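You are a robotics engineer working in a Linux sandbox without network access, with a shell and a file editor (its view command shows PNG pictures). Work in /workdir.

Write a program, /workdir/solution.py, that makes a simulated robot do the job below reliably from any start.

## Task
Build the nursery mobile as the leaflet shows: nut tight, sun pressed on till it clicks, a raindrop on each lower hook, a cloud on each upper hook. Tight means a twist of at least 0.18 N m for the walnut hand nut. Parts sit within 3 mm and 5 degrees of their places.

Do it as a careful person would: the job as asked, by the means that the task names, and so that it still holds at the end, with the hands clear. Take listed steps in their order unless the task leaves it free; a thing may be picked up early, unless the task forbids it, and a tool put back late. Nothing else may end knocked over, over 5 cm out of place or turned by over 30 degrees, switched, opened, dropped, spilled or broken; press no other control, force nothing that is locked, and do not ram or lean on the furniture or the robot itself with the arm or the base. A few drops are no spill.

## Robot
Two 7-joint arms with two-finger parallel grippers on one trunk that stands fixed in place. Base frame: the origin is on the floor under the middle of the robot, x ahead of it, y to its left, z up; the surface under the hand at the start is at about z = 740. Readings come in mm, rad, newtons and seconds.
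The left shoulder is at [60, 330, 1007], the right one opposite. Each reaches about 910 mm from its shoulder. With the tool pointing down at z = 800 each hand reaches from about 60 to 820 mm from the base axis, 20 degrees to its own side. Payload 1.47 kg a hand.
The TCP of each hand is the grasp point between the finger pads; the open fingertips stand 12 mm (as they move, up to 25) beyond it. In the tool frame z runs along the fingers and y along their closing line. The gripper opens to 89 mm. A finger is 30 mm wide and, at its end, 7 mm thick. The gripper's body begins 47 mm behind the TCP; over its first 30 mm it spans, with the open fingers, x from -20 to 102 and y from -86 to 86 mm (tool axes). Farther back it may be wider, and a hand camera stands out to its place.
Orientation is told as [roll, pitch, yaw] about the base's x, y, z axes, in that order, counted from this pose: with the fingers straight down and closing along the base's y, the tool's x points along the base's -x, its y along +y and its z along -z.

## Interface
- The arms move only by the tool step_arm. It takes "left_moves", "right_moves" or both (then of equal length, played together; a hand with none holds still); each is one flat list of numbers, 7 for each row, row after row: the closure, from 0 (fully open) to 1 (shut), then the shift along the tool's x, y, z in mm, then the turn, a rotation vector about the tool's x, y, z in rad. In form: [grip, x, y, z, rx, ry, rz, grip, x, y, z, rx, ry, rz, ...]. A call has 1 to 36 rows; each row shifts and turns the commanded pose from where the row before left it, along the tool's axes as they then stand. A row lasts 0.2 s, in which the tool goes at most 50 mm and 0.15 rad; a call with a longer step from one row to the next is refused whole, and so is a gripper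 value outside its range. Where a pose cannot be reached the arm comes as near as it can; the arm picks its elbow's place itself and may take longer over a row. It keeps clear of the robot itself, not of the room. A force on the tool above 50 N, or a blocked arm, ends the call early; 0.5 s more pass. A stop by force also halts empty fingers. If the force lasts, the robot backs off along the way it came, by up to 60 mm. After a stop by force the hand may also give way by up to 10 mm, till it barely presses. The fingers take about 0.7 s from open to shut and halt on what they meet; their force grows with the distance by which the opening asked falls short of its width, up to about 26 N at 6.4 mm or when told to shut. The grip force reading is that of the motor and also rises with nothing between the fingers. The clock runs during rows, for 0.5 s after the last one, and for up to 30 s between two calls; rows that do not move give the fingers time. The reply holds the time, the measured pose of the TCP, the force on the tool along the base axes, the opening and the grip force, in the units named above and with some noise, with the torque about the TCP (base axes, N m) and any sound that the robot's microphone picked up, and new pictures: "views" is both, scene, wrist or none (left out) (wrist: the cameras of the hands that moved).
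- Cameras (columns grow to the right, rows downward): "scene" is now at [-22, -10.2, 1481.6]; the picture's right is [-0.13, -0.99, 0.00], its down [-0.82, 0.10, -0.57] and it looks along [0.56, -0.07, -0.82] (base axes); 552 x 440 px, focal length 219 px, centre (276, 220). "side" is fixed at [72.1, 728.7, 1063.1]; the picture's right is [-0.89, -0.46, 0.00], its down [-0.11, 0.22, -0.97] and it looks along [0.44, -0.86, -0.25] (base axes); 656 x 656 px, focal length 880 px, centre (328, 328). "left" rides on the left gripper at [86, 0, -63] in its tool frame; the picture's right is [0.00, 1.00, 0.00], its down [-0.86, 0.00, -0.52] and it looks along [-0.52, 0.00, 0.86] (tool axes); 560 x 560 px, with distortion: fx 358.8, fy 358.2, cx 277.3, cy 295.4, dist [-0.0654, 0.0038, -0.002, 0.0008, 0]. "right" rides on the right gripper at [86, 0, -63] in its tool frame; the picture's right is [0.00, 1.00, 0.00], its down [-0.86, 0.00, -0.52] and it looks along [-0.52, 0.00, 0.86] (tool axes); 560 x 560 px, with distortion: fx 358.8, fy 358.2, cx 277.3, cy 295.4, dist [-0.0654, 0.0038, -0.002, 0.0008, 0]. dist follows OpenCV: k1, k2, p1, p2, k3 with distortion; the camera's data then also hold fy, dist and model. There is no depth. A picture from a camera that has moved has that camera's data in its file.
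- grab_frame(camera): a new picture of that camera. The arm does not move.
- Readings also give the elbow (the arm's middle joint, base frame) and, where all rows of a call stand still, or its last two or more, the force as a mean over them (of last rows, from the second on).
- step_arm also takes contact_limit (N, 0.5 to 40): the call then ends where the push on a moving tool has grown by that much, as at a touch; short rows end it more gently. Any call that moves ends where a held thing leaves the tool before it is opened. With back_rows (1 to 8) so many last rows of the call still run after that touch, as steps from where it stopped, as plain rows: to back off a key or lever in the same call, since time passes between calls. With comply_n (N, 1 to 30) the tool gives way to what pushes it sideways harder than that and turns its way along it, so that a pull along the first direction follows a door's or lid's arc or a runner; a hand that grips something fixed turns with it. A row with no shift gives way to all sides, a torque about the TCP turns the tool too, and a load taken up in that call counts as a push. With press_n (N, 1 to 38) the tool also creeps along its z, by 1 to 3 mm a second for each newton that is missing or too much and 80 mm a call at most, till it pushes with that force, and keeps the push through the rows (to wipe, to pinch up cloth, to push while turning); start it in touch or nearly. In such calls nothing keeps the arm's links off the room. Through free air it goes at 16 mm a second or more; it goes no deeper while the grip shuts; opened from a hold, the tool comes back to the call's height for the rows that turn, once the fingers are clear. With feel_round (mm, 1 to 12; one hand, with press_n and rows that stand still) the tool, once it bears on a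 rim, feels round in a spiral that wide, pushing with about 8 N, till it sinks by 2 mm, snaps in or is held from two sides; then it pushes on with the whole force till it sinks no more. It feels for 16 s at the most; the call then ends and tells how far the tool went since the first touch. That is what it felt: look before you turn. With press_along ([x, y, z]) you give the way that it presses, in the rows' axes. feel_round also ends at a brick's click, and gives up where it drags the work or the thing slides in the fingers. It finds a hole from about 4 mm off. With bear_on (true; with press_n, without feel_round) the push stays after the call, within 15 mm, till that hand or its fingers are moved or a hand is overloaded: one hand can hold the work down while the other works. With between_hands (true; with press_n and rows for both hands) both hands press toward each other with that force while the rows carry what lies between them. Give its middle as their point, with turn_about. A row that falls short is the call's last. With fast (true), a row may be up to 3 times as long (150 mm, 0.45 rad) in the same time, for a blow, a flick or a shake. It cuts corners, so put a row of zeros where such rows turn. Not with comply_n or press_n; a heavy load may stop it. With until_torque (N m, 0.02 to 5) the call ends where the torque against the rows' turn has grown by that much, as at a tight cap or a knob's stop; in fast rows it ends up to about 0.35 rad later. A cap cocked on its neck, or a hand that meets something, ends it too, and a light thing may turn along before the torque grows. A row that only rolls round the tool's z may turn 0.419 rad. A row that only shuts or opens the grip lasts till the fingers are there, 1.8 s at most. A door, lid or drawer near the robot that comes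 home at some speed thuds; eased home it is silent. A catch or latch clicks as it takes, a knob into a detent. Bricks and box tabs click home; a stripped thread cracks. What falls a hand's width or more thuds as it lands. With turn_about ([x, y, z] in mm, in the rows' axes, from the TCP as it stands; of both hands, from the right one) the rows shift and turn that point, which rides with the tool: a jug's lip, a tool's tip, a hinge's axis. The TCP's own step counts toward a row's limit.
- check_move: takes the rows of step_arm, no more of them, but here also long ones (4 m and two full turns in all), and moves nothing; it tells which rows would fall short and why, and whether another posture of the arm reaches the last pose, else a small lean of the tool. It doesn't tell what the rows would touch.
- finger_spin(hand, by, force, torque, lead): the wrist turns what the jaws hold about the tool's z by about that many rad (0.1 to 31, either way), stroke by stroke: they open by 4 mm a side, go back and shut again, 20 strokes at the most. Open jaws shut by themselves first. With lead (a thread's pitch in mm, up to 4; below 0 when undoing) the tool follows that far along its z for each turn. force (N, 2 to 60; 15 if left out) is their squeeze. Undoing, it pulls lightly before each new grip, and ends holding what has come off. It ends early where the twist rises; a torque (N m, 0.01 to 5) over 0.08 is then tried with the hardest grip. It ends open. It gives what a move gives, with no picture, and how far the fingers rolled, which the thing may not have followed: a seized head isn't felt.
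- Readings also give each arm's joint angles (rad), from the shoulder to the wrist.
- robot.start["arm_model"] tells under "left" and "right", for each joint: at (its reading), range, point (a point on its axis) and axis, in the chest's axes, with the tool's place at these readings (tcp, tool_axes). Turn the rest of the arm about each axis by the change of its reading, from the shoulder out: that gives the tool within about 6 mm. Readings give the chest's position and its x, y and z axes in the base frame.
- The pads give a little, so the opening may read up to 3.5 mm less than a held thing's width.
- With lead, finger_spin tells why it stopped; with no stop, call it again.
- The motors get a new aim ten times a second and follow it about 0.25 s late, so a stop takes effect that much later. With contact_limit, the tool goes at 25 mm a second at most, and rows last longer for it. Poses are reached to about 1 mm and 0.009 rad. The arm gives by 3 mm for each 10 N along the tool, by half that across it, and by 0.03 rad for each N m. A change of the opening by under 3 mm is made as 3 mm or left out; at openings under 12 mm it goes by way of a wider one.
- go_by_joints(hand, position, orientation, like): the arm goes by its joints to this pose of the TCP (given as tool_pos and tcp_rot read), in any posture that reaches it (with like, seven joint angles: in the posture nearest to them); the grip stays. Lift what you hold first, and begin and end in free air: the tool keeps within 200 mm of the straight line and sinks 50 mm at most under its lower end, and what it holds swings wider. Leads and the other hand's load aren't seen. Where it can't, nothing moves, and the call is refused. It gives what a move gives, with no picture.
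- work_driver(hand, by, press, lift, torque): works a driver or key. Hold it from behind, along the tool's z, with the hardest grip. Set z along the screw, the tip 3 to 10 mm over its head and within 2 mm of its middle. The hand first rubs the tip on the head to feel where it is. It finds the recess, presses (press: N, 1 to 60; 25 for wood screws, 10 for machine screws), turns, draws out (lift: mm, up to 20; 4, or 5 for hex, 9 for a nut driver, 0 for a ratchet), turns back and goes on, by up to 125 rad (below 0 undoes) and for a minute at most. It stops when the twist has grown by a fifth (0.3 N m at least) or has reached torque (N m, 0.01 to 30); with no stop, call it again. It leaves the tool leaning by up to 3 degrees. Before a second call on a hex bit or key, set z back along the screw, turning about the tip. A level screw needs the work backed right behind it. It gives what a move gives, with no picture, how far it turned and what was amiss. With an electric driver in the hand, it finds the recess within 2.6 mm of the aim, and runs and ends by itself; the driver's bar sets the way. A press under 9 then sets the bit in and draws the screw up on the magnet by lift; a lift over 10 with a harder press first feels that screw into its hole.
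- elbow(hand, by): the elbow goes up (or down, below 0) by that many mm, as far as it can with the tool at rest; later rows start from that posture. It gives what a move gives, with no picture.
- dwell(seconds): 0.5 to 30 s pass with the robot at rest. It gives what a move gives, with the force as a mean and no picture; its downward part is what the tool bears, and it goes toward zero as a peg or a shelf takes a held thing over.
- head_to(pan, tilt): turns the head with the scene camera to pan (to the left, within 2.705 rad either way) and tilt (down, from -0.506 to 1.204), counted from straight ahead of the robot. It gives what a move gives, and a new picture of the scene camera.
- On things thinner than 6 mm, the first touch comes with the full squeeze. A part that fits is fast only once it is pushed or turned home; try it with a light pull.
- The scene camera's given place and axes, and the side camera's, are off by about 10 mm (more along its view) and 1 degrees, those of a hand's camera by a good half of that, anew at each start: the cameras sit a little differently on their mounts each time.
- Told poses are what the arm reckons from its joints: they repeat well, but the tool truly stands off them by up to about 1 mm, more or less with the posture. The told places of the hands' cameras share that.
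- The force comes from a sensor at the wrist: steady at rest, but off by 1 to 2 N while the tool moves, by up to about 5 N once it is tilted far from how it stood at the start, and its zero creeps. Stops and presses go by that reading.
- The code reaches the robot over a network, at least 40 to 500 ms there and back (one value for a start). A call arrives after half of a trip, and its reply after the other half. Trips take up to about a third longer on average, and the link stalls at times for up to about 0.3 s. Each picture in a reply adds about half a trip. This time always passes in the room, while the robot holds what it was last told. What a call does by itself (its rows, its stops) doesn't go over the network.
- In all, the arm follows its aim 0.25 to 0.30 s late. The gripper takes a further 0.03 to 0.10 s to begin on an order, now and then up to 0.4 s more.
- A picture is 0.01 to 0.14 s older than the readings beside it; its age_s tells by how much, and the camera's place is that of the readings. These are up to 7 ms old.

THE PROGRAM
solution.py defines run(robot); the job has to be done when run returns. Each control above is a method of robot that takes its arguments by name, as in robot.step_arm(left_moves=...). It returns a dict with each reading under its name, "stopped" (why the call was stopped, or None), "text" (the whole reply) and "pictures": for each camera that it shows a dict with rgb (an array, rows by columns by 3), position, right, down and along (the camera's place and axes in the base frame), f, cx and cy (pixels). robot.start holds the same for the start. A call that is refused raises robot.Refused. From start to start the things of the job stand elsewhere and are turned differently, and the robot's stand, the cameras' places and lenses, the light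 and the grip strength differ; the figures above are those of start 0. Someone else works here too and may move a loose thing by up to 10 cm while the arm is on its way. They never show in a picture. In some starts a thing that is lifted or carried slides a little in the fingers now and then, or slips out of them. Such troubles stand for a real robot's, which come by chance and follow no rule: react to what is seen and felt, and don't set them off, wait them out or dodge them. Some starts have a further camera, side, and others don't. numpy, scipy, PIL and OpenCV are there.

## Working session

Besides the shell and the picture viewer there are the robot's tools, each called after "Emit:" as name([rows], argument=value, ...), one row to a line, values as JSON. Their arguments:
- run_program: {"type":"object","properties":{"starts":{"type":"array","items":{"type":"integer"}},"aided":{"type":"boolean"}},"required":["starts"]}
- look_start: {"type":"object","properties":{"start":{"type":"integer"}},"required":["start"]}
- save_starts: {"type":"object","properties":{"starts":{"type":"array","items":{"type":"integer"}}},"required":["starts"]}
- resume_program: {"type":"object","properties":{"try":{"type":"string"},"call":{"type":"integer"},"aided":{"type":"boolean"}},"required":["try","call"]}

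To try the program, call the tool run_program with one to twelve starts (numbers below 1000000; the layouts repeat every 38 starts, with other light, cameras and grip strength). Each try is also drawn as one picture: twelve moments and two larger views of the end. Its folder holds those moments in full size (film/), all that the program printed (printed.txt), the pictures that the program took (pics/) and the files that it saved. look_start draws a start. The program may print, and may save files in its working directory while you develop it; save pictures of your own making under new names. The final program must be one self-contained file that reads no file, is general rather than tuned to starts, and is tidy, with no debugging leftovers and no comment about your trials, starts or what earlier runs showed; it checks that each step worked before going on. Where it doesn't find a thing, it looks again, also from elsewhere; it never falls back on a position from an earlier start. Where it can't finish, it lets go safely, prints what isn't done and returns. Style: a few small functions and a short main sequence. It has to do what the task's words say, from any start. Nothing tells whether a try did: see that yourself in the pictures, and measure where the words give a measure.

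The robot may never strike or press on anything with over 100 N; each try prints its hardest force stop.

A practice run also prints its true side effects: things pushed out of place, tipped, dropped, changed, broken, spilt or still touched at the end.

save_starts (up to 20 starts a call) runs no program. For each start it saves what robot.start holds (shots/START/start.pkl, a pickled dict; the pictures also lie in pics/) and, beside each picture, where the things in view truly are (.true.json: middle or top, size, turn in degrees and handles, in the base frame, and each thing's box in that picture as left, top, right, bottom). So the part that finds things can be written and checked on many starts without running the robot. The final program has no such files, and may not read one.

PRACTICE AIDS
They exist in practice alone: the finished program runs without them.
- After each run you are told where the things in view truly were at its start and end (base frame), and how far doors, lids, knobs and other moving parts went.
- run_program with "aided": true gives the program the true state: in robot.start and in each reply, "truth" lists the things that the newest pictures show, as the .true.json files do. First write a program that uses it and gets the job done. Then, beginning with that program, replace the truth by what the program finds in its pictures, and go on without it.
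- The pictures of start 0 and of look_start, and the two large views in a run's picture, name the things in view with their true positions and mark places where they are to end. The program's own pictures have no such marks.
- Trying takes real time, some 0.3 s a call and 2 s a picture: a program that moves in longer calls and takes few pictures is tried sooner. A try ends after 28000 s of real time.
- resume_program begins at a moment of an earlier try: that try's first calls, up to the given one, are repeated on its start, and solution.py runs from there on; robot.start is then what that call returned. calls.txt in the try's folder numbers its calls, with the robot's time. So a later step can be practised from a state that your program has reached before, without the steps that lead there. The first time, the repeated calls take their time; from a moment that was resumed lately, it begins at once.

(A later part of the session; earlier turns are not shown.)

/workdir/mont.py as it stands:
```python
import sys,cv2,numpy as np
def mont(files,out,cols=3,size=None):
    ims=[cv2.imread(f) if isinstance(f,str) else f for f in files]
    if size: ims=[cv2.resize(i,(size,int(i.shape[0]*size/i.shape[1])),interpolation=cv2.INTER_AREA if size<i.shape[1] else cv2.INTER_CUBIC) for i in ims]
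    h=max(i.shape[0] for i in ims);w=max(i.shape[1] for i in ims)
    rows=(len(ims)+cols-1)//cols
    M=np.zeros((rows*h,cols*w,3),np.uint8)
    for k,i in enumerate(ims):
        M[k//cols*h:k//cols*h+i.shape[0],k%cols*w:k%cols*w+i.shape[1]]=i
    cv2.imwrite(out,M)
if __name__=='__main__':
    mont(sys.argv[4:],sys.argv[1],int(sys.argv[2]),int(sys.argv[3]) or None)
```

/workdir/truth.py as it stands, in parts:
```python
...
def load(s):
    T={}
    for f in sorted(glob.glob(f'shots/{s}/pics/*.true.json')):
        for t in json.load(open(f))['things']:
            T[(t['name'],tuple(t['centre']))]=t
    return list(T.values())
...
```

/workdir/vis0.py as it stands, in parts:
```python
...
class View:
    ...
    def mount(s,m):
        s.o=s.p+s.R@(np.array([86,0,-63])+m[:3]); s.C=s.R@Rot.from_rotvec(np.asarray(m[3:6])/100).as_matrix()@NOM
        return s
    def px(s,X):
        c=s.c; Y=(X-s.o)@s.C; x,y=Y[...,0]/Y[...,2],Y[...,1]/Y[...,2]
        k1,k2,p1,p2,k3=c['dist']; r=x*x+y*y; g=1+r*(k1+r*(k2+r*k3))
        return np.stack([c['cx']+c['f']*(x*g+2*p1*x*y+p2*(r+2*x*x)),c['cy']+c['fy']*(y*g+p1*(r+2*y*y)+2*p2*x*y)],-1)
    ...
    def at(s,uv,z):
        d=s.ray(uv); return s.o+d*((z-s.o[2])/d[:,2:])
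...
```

View /workdir/v/b.png

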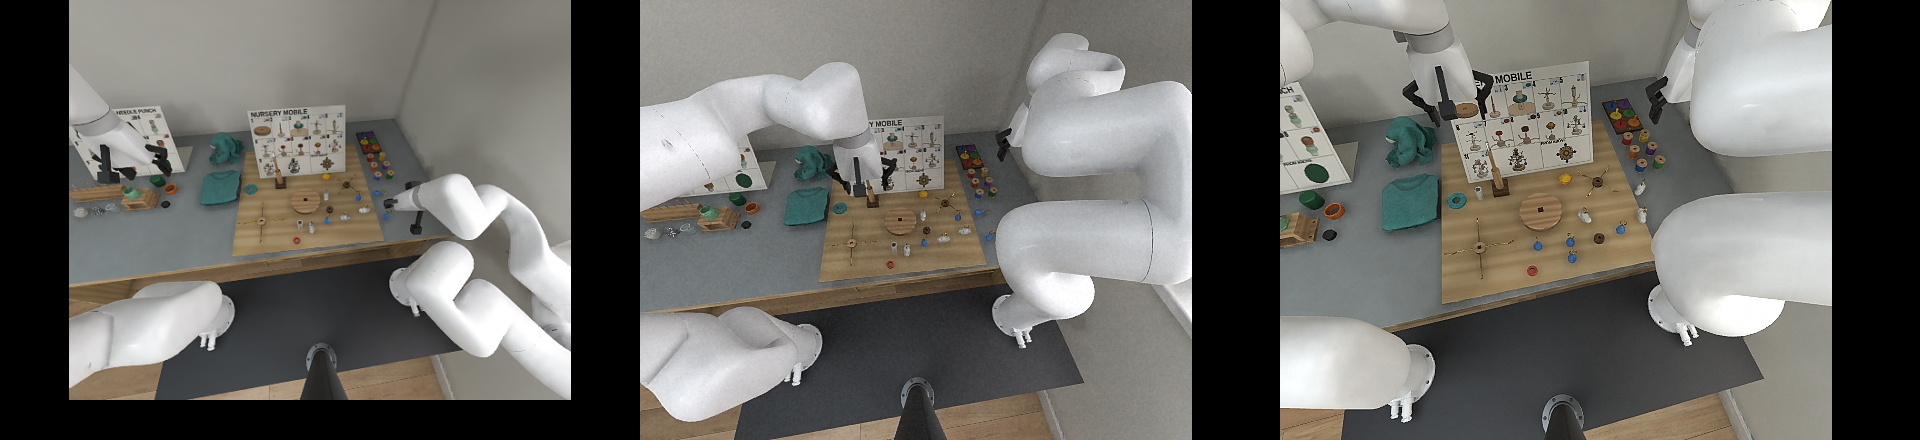

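View /workdir/v/a.png

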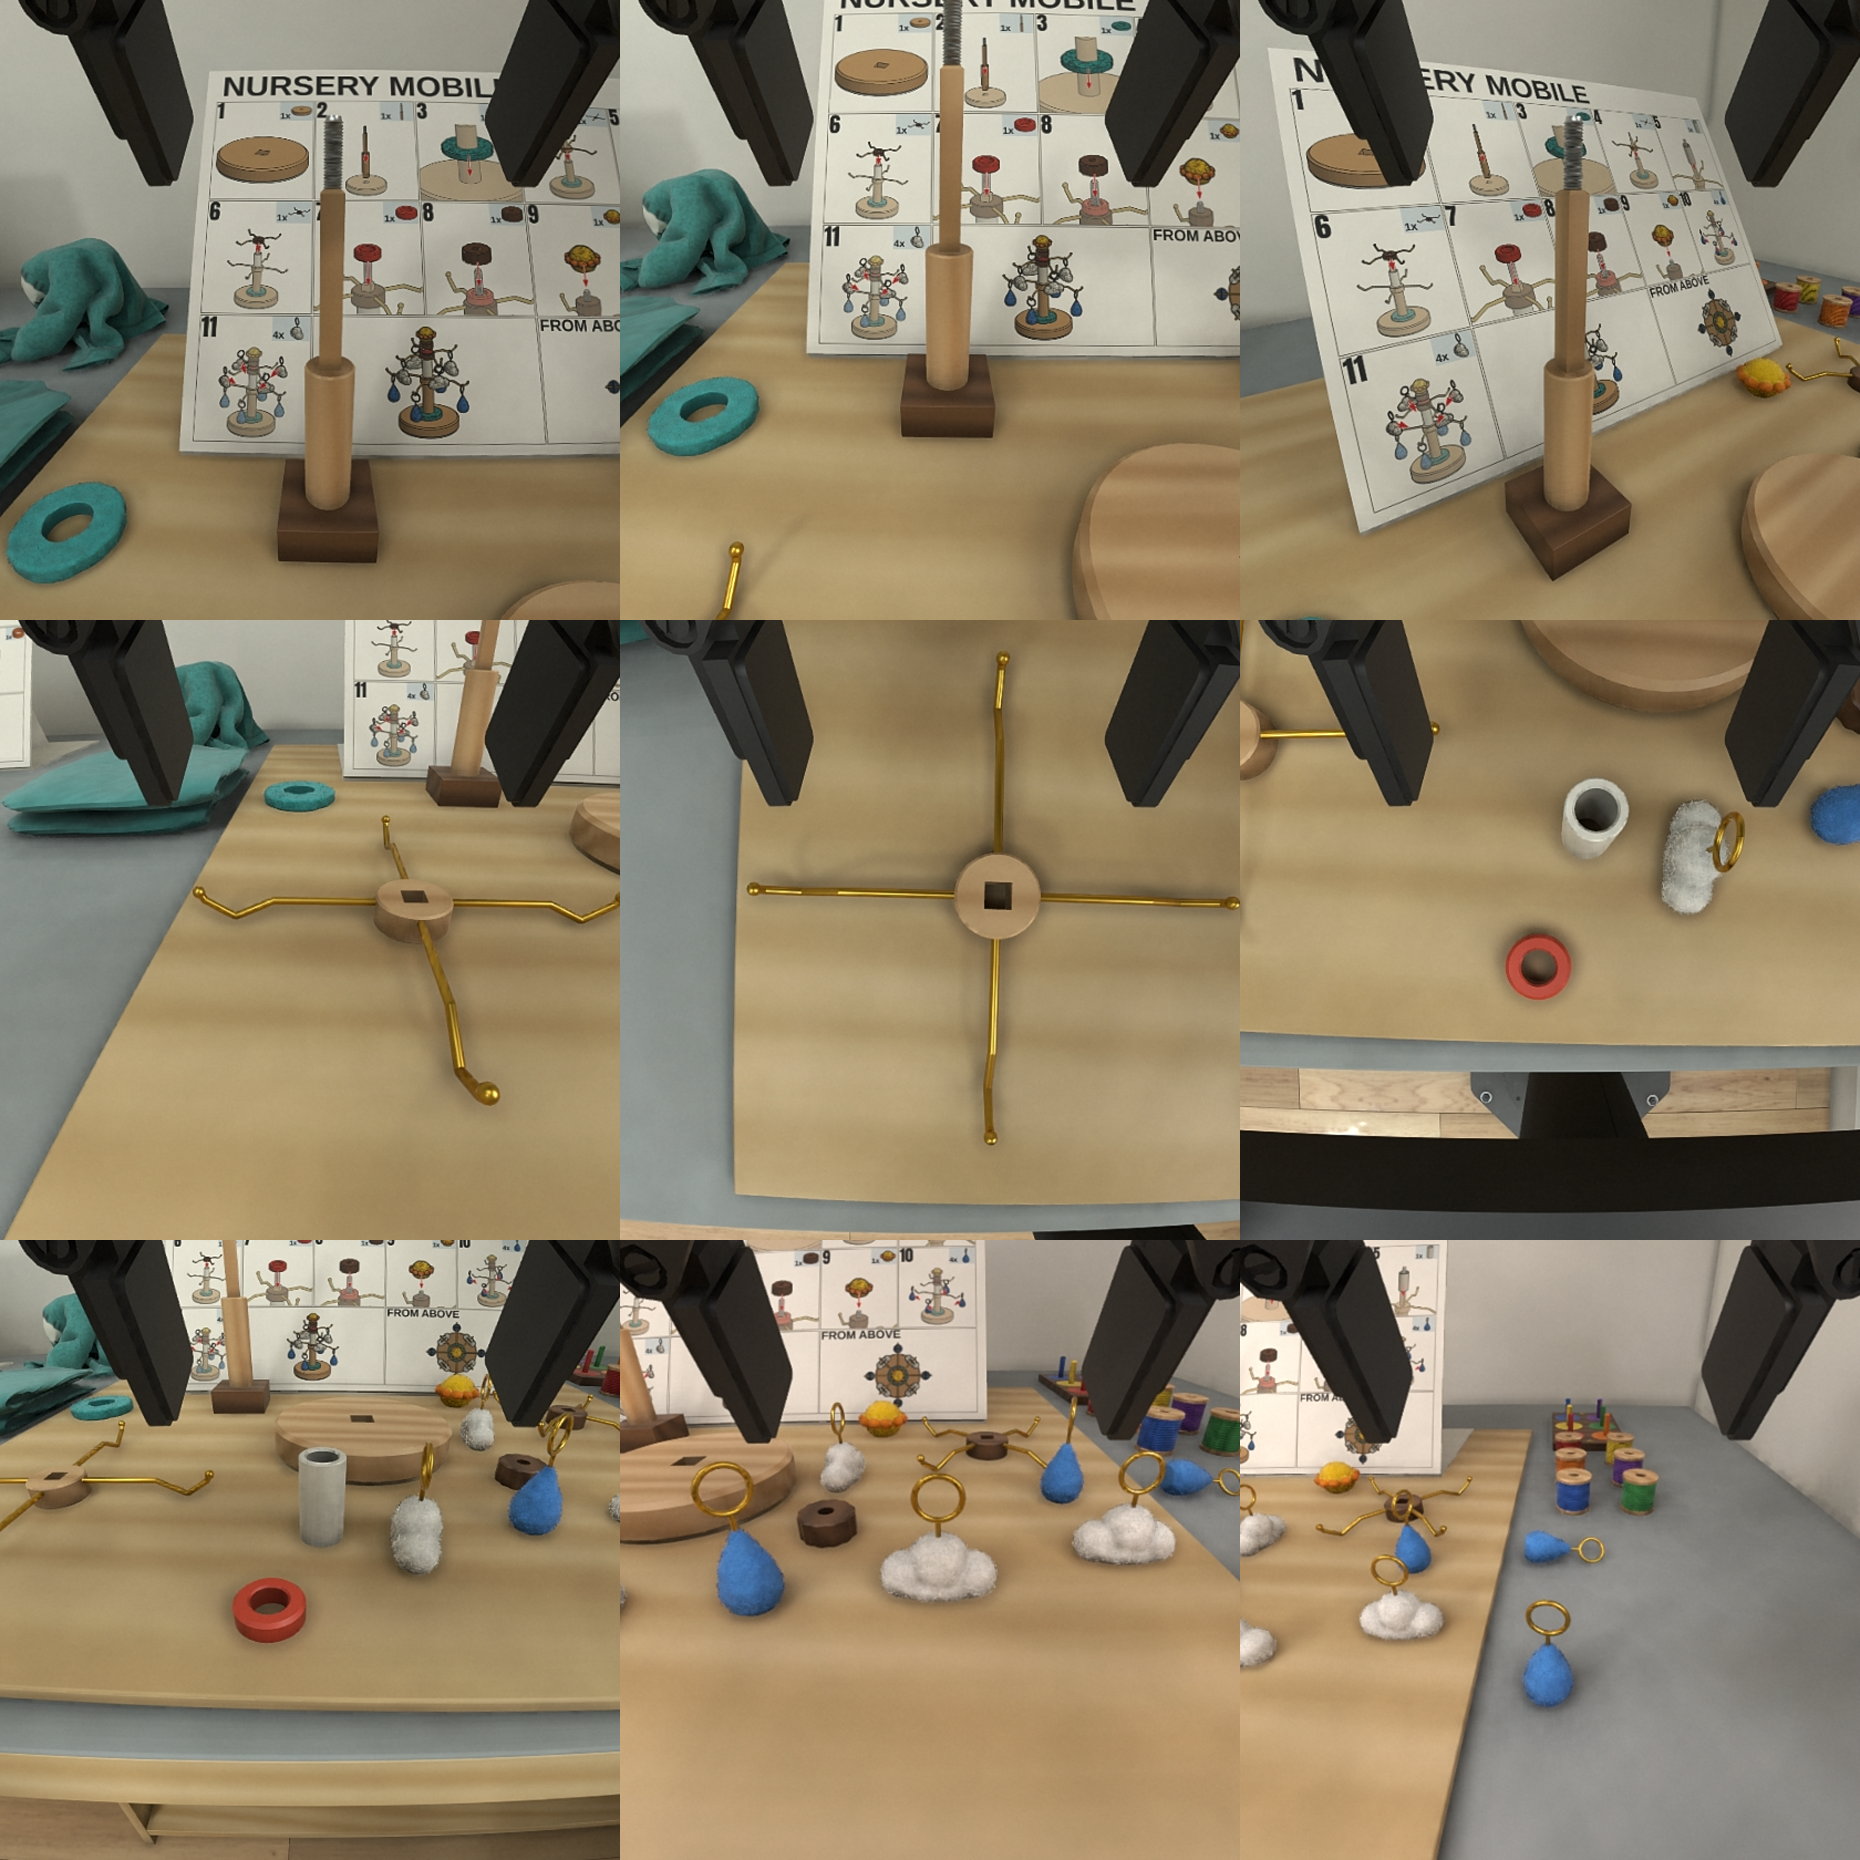

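```bash
cd /workdir; cat > rect.py <<'E'
from vis0 import *
from mont import mont
def rect(v,o,ex,ey,xr,yr,s=6,grid=10):
    X,Y=np.meshgrid(np.arange(xr[0],xr[1],1/s),np.arange(yr[1],yr[0],-1/s))
    uv=v.px(np.array(o)+X[...,None]*np.array(ex)+Y[...,None]*np.array(ey)).astype(np.float32)
    im=cv2.remap(np.ascontiguousarray(v.rgb[...,::-1]),uv,None,cv2.INTER_CUBIC); ov=im.copy()
    for x in range(int(np.ceil(xr[0]/grid))*grid,xr[1],grid):
        u=int((x-xr[0])*s); cv2.line(ov,(u,0),(u,9999),(0,255,0)); cv2.putText(im,str(x),(u+2,12),0,.45,(0,0,255),1)
    for y in range(int(np.ceil(yr[0]/grid))*grid,yr[1],grid):
        u=int((yr[1]-y)*s); cv2.line(ov,(0,u),(9999,u),(0,255,0)); cv2.putText(im,str(y),(2,u-2),0,.45,(0,0,255),1)
    return cv2.addWeighted(im,.7,ov,.3,0)
def pack(ims,W=1800):
    x=y=h=0;pos=[]
    for i in ims:
        if x+i.shape[1]>W: x=0;y+=h+4;h=0
        pos.append((x,y));x+=i.shape[1]+4;h=max(h,i.shape[0])
    M=np.zeros((y+h,W,3),np.uint8)
    for (x,y),i in zip(pos,ims): M[y:y+i.shape[0],x:x+i.shape[1]]=i
    return M
if __name__=='__main__':
  G,M=pickle.load(open('cal2_tool.pkl','rb'))
  V=[View(l).mount(M[int(l['side']=='left')]) for l in pickle.load(open('runs/007_start0/log.pkl','rb'))]
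  Z=[0,0,1];Y=[0.024,1,0];X=[1,-.024,0]
  ims=[rect(V[0],[578,99,0],Y,Z,(-20,20),(900,965),10),rect(V[2],[578,99,0],[.56,.83,0],Z,(-20,20),(900,965),10),rect(V[1],[578,99,0],Y,Z,(-35,35),(740,865),5),
   rect(V[8],[356,-166,0],Y,Z,(-30,30),(742,807),10),
   rect(V[3],[385,183.5,0],Y,Z,(-20,105),(740,775),10),rect(V[9],[341,-345,0],[.156,.99,0],Z,(-20,20),(735,810),7),
   rect(V[4],[385,183.5,761],Y,X,(-22,22),(-22,22),10),rect(V[6],[340,24,791],Y,X,(-16,16),(-16,16),10),rect(V[6],[282,45,757],Y,X,(-18,18),(-18,18),10),rect(V[1],[566,240,757],Y,X,(-35,35),(-35,35),6)]
  cv2.imwrite('v/a.png',pack(ims))
  f=560/620
  P=lambda x,y:[559-(x%620)*f,559-(y%620)*f]
  print('wall/table',V[9].at([P(1700,1408),P(1859,1530)],740))
  print('leaflet foot',V[0].at([P(180,452),P(600,457)],747),V[8].at([P(985,1420)],747))
  print('board',V[7].at([P(5,1685)],747),V[9].at([P(1530,1430),P(1435,1850)],747),V[4].at([P(736,1190)],747),V[3].at([P(275,745)],747))
  from scipy.optimize import least_squares
  def tri(obs): return least_squares(lambda X:np.concatenate([v.px(X)-u for v,u in obs]),[700,150,900]).x
  print('leaflet top left',tri([(V[0],P(209,70)),(V[2],P(1268,49))]))
E
python3 rect.py
```

```text
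wall/table [[1002.79 -643.59  740.  ]
 [ 514.95 -636.88  740.  ]]
leaflet foot [[633.85 198.71 747.  ]
 [624.32 -92.89 747.  ]] [[ 634.88 -222.43  747.  ]]
board [[249.94 132.09 747.  ]] [[ 809.73 -313.38  747.  ]
 [ 265.58 -303.65  747.  ]] [[255.59 295.32 747.  ]] [[826.06 279.39 747.  ]]
leaflet top left [ 778.4   193.22 1012.06]
```

View /workdir/v/a.png

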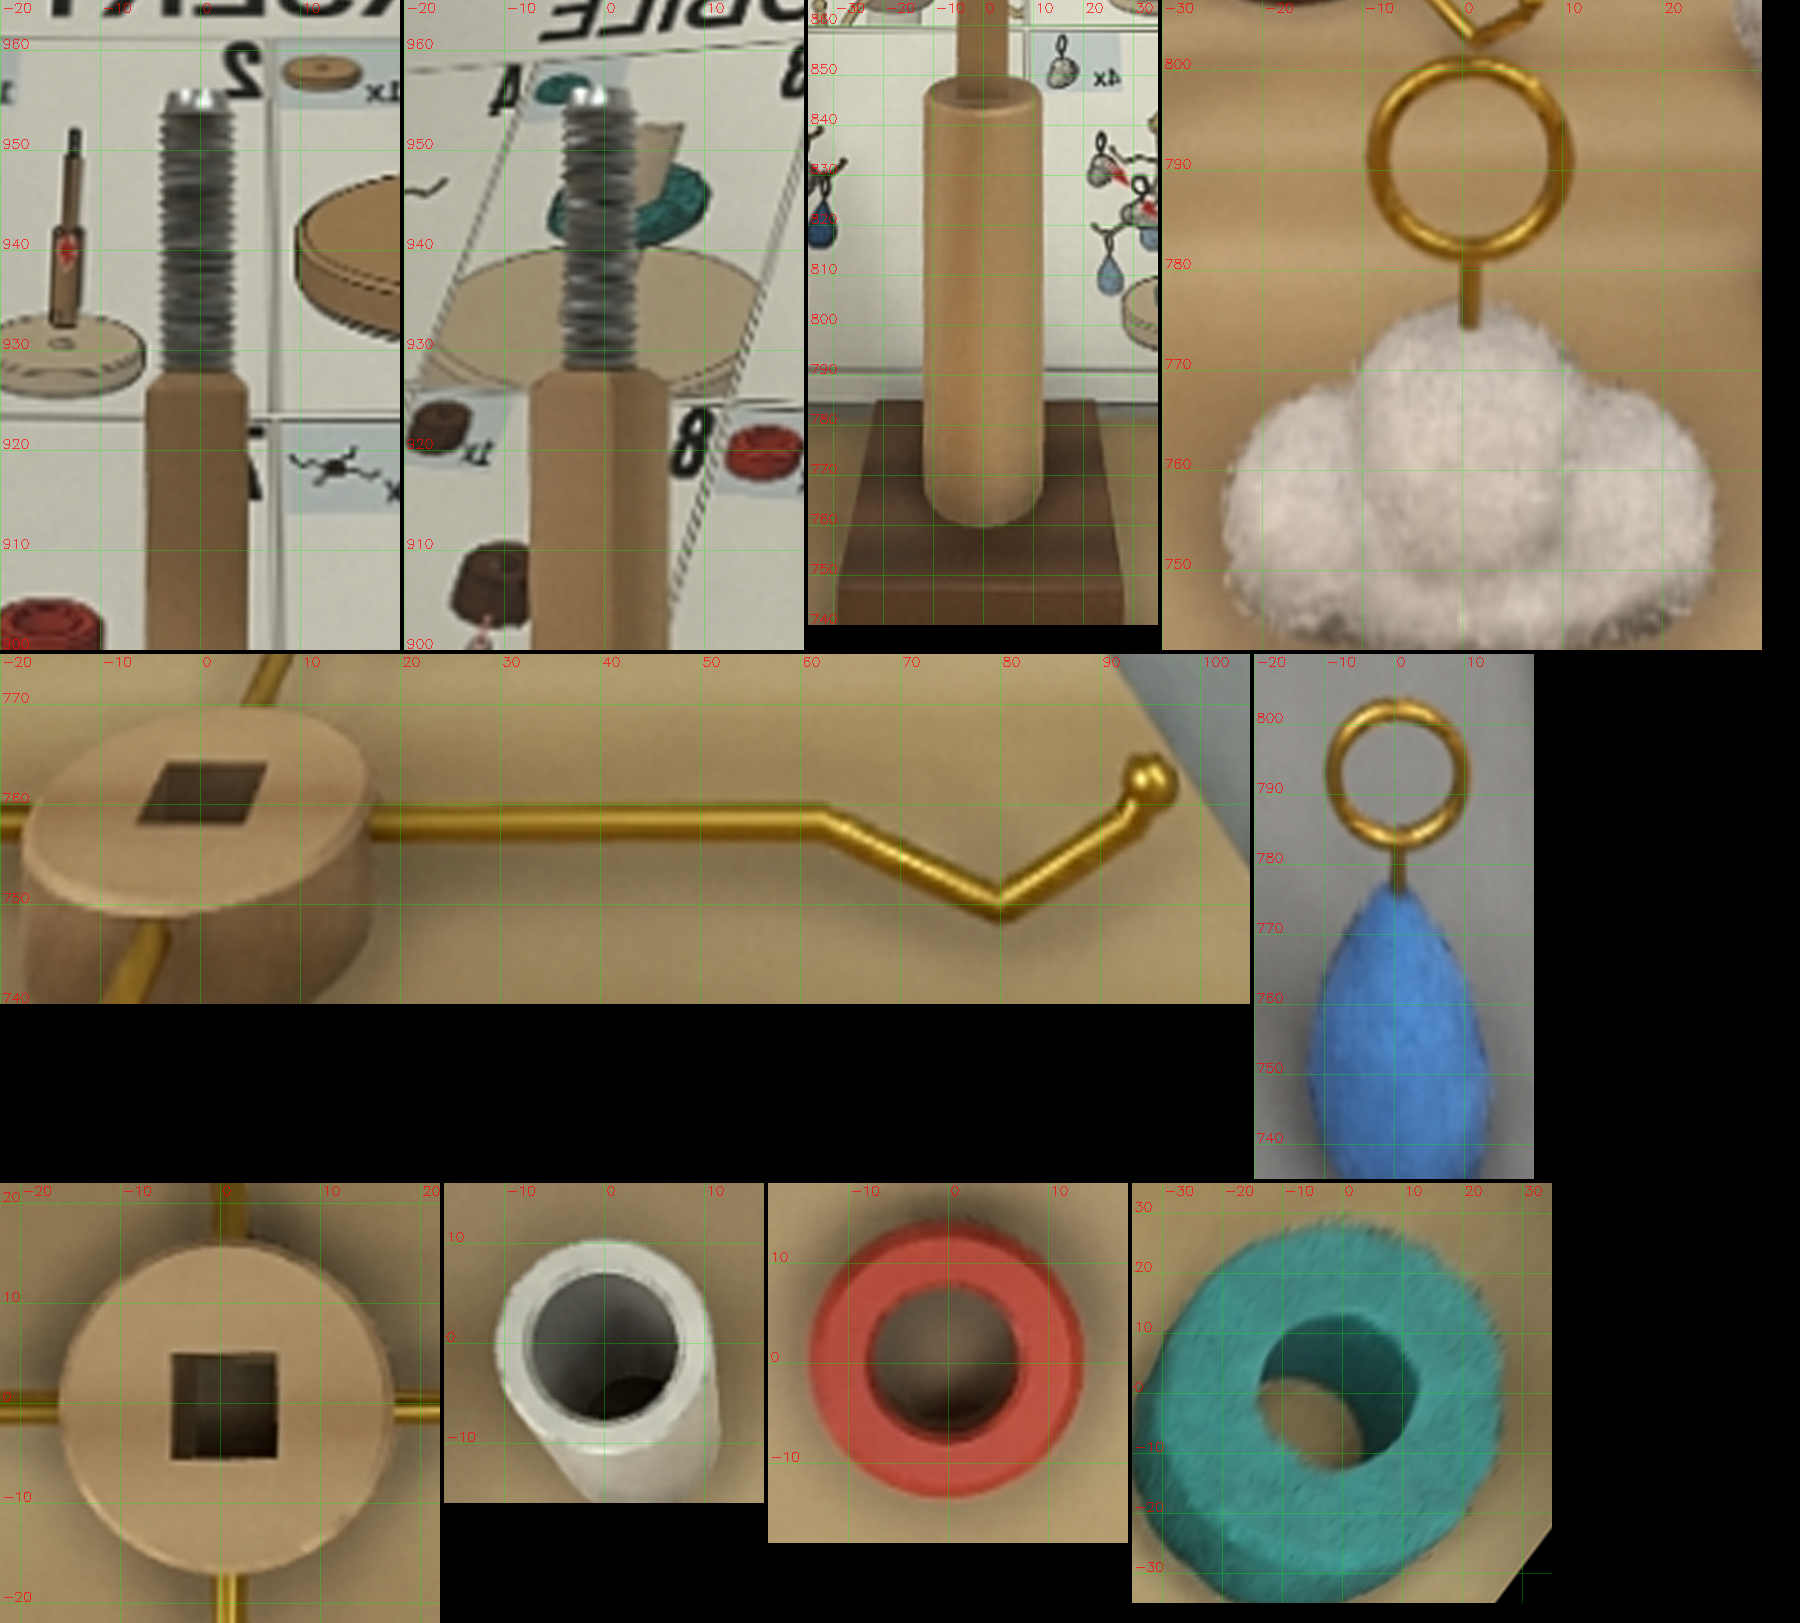

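```bash
cd /workdir
cat > solution.py <<'E'
import os,sys,pickle
def run(robot):
    sys.path.insert(0,'/workdir')
    from lib0 import Arm,rot,np,Rot
    L,R=Arm(robot,'left'),Arm(robot,'right')
    log=[]
    def say(A,tag):
        r=A.r; print(tag,'p',A.p,'rot',r[A.side+'_tcp_rot'],'F',A.F,'M',A.M,'gap',A.gap,r[A.side+'_grasp_force'],r['stopped'],[l for l in r['text'].split('\n') if not l.startswith(('left_','right_','chest','head','time'))])
    def snap(A,tag):
        r=A.set(A.grip,2,views='wrist'); p=r['pictures'][A.side]; say(A,tag)
        log.append(dict(side=A.side,cam=A.side,pic=p,p=A.p.copy(),R=A.R.copy(),gap=A.gap,q=A.q.copy(),tag=tag))
        pickle.dump(log,open('log.pkl','wb'))
    def side(): robot.grab_frame(camera='side')
    G=lambda gap:1-gap/89
    bx,by,ya=460.05,-8.1,-.024
    R.jgo([400,-330,1080],rot([0,0,-1.5]),0)
    Rv=rot([0,0,ya])
    L.jgo([578,99,1030],Rv,0); L.set(G(30)); L.go([578,99,925],Rv); L.go([578,99,925],Rv); snap(L,'pre')
    L.set(1); say(L,'shut')
    L.go([578,99,985],Rv,step=10); snap(L,'lift')
    L.go([bx,by,985],Rv,step=20); L.go([bx,by,952],Rv,step=20);L.go([bx,by,952],Rv); snap(L,'above');side()
    L.go([bx,by,926],Rv,step=2,contact_limit=4); snap(L,'in')
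    L.set(1,4,press_n=10); say(L,'press')
    L.set(G(30)); say(L,'open'); L.go([bx,by,1030],Rv); side()
    # felt ring
    Rv=rot([0,-.68,0]); t=np.array([566,240,752.])-Rv@[8,0,17]
    L.jgo(t+[0,0,150],Rv,0); L.set(G(72)); L.go(t+[0,0,15],Rv); L.go(t,Rv,step=3,contact_limit=3); snap(L,'teal pre'); side()
    L.set(G(55)); snap(L,'teal shut')
    L.go(t+[0,0,240],Rv); t=np.array([bx,by,985.])-Rv@[8,0,17]; L.jgo(t,Rv,0); snap(L,'teal above')
    L.go(t-[0,0,115],Rv,step=10,contact_limit=3); say(L,'teal mid')
    L.go(t-[0,0,209],Rv,step=4,contact_limit=3); snap(L,'teal down'); side()
    L.set(G(70)); L.go(L.p+[-60,0,60],Rv); snap(L,'teal off'); L.go(L.p+[0,0,150],Rv)
    # large cross
    Rv=rot([0,0,ya+np.pi/4]); t=np.array([385,183.4,773.])
    L.jgo(t+[0,0,100],Rv,0); L.set(G(46)); L.go(t+[0,0,15],Rv); L.go(t,Rv,step=3,contact_limit=3); snap(L,'cross pre')
    L.set(1); snap(L,'cross shut')
    L.go(t+[0,0,230],Rv); t=np.array([bx,by,992.]); L.jgo(t,Rv,0); L.go(t,Rv); snap(L,'cross above'); side()
    L.go(t-[0,0,74],Rv,step=2.5,contact_limit=4); snap(L,'cross down'); side()
    L.set(G(46)); say(L,'open'); L.go(t+[0,0,40],Rv); snap(L,'off'); side()
E
```

```text
(no output)
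```

Emit:
run_program(starts=[0])

```text
start 0: the program ran to its end; ended at 90 s after 58 calls; force stops 0; side effects: none; picture: runs/008_start0/film.png
truly, at the start (base frame, mm): mobile post middle [578.0, 99.0, 852.0], turned -91.0 degrees; teal felt ring middle [566.0, 240.0, 752.0], turned -91.0 degrees; large hook cross middle [385.0, 184.0, 756.0], turned -91.0 degrees; white spacer sleeve middle [340.0, 24.0, 769.0], turned 79.0 degrees; small hook cross middle [530.0, -210.0, 756.0], turned -91.0 degrees; red spacer ring middle [282.0, 45.0, 752.0], turned -136.0 degrees; blue felt raindrop middle [348.0, -89.0, 779.0], turned 128.0 degrees; white felt cloud middle [356.0, -166.0, 774.0], turned -91.0 degrees; blue felt raindrop middle [468.0, -357.0, 750.0], turned 177.0 degrees; white felt cloud middle [380.0, -257.0, 774.0], turned -91.0 degrees; blue felt raindrop middle [445.0, -245.0, 779.0], turned -19.0 degrees; white felt cloud middle [329.0, -21.0, 774.0], turned -9.0 degrees; blue felt raindrop middle [341.0, -345.0, 772.0], turned 81.0 degrees; white felt cloud middle [478.0, -104.0, 774.0], turned 171.0 degrees; walnut hand nut middle [405.0, -108.0, 754.0], turned 173.0 degrees; yellow felt sun middle [587.0, -121.0, 762.0], turned -91.0 degrees
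truly, at the end (base frame, mm): mobile post middle [460.0, -8.0, 854.0], turned -91.0 degrees; teal felt ring middle [461.0, -8.0, 776.0], turned -90.0 degrees; large hook cross middle [460.0, -9.0, 858.0], turned -91.0 degrees; white spacer sleeve middle [340.0, 24.0, 769.0], turned 79.0 degrees; small hook cross middle [530.0, -210.0, 756.0], turned -91.0 degrees; red spacer ring middle [282.0, 45.0, 752.0], turned -136.0 degrees; blue felt raindrop middle [348.0, -89.0, 779.0], turned 128.0 degrees; white felt cloud middle [356.0, -166.0, 774.0], turned -91.0 degrees; blue felt raindrop middle [468.0, -357.0, 750.0], turned 177.0 degrees; white felt cloud middle [380.0, -257.0, 774.0], turned -91.0 degrees; blue felt raindrop middle [445.0, -245.0, 779.0], turned -19.0 degrees; white felt cloud middle [329.0, -21.0, 774.0], turned -9.0 degrees; blue felt raindrop middle [341.0, -345.0, 772.0], turned 81.0 degrees; white felt cloud middle [478.0, -104.0, 774.0], turned 171.0 degrees; walnut hand nut middle [405.0, -108.0, 754.0], turned 173.0 degrees; yellow felt sun middle [587.0, -121.0, 762.0], turned -91.0 degrees
-0.002] F [-0.4  0.9  5.2] M [ 0.01 -0.05  0.  ] gap 55.6 2.8 None ["left joints allow a turn about the tool's z of: [3.316, -5.061]"]
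jgo [ 456.   -8. 1003.] [-0.2 -0.5  0.2] [ 0.85 -0.11  0.    2.25 -0.82  0.7  -1.73] [-0.03  0.    0.03 -0.    0.01 -0.   -0.01] 45.5 None
teal above p [ 455.8   -8.2 1003.2] rot [-0.002, -0.677, 0.0] F [-0.2  0.  -1.3] M [-0.01 -0.12  0.  ] gap 54.9 1.0 None ["left joints allow a turn about the tool's z of: [1.222, -4.712]"]
teal mid p [455.7  -7.7 888.6] rot [-0.002, -0.677, 0.0] F [ 0.2 -0.2 -0.9] M [ 0.02 -0.06  0.03] gap 54.9 0.3 None ["left joints allow a turn about the tool's z of: [1.571, -4.363]"]
STOP stopped in row 20 (left hand): the held thing left the tool; the commanded pose is now the measured one
teal down p [455.8  -7.7 809.3] rot [-0.003, -0.686, 0.002] F [ 0.1 -0.4 -1.3] M [ 0.04 -0.08  0.03] gap 54.9 0.6 None ["left joints allow a turn about the tool's z of: [1.92, -4.014]"]
teal off p [395.8  -7.7 869.1] rot [0.003, -0.681, -0.005] F [-0.1  0.2 -1.3] M [-0.02 -0.12 -0.01] gap 69.6 0.1 None ["left joints allow a turn about the tool's z of: [1.745, -4.189]"]
jgo [385. 183. 873.] [ 0.1  0.2 -0.2] [ 0.42 -0.24 -0.    2.58 -0.    0.8  -1.96] [ 0.01  0.   -0.01  0.   -0.   -0.    0.  ] 64.2 None
cross pre p [385.3 183.5 772.6] rot [0.0, 0.002, 0.761] F [ 0.3  0.  -0.3] M [-0.02  0.06 -0.01] gap 45.5 0.1 None ["left joints allow a turn about the tool's z of: [1.047, -5.061]"]
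cross shut p [385.  183.7 772.6] rot [-0.005, -0.003, 0.758] F [-0.3 -0.2  0. ] M [ 0.03 -0.03 -0.01] gap 33.9 26.0 None ["left joints allow a turn about the tool's z of: [1.047, -5.061]"]
jgo [460.  -8. 992.] [0.3 0.8 0.5] [ 0.7   0.17 -0.    1.77  0.    1.21 -1.68] [-0.02  0.    0.02 -0.   -0.01  0.01  0.  ] 75.7 None
cross above p [460.3  -9.1 991.2] rot [-0.002, 0.005, 0.761] F [ 0.4  0.3 -0.6] M [-0.06  0.07 -0.01] gap 33.9 26.4 None ["left joints allow a turn about the tool's z of: [1.396, -4.712]"]
cross down p [459.6  -9.4 919.3] rot [-0.004, 0.0, 0.761] F [ 0.1 -0.5 -0.7] M [0.07 0.01 0.  ] gap 33.9 25.9 None ["left joints allow a turn about the tool's z of: [1.396, -4.887]"]
open p [459.6  -9.4 919.4] rot [-0.004, 0.0, 0.761] F [ 0.  -0.6 -0.1] M [0.08 0.01 0.  ] gap 45.8 0.0 None ["left joints allow a turn about the tool's z of: [1.396, -4.887]"]
off p [ 460.1   -8.2 1031.7] rot [0.004, -0.003, 0.761] F [ 0.3 -0.1 -0.2] M [ 0.02  0.06 -0.01] gap 45.8 0.1 None ["left joints allow a turn about the tool's z of: [1.396, -4.712]"]
```

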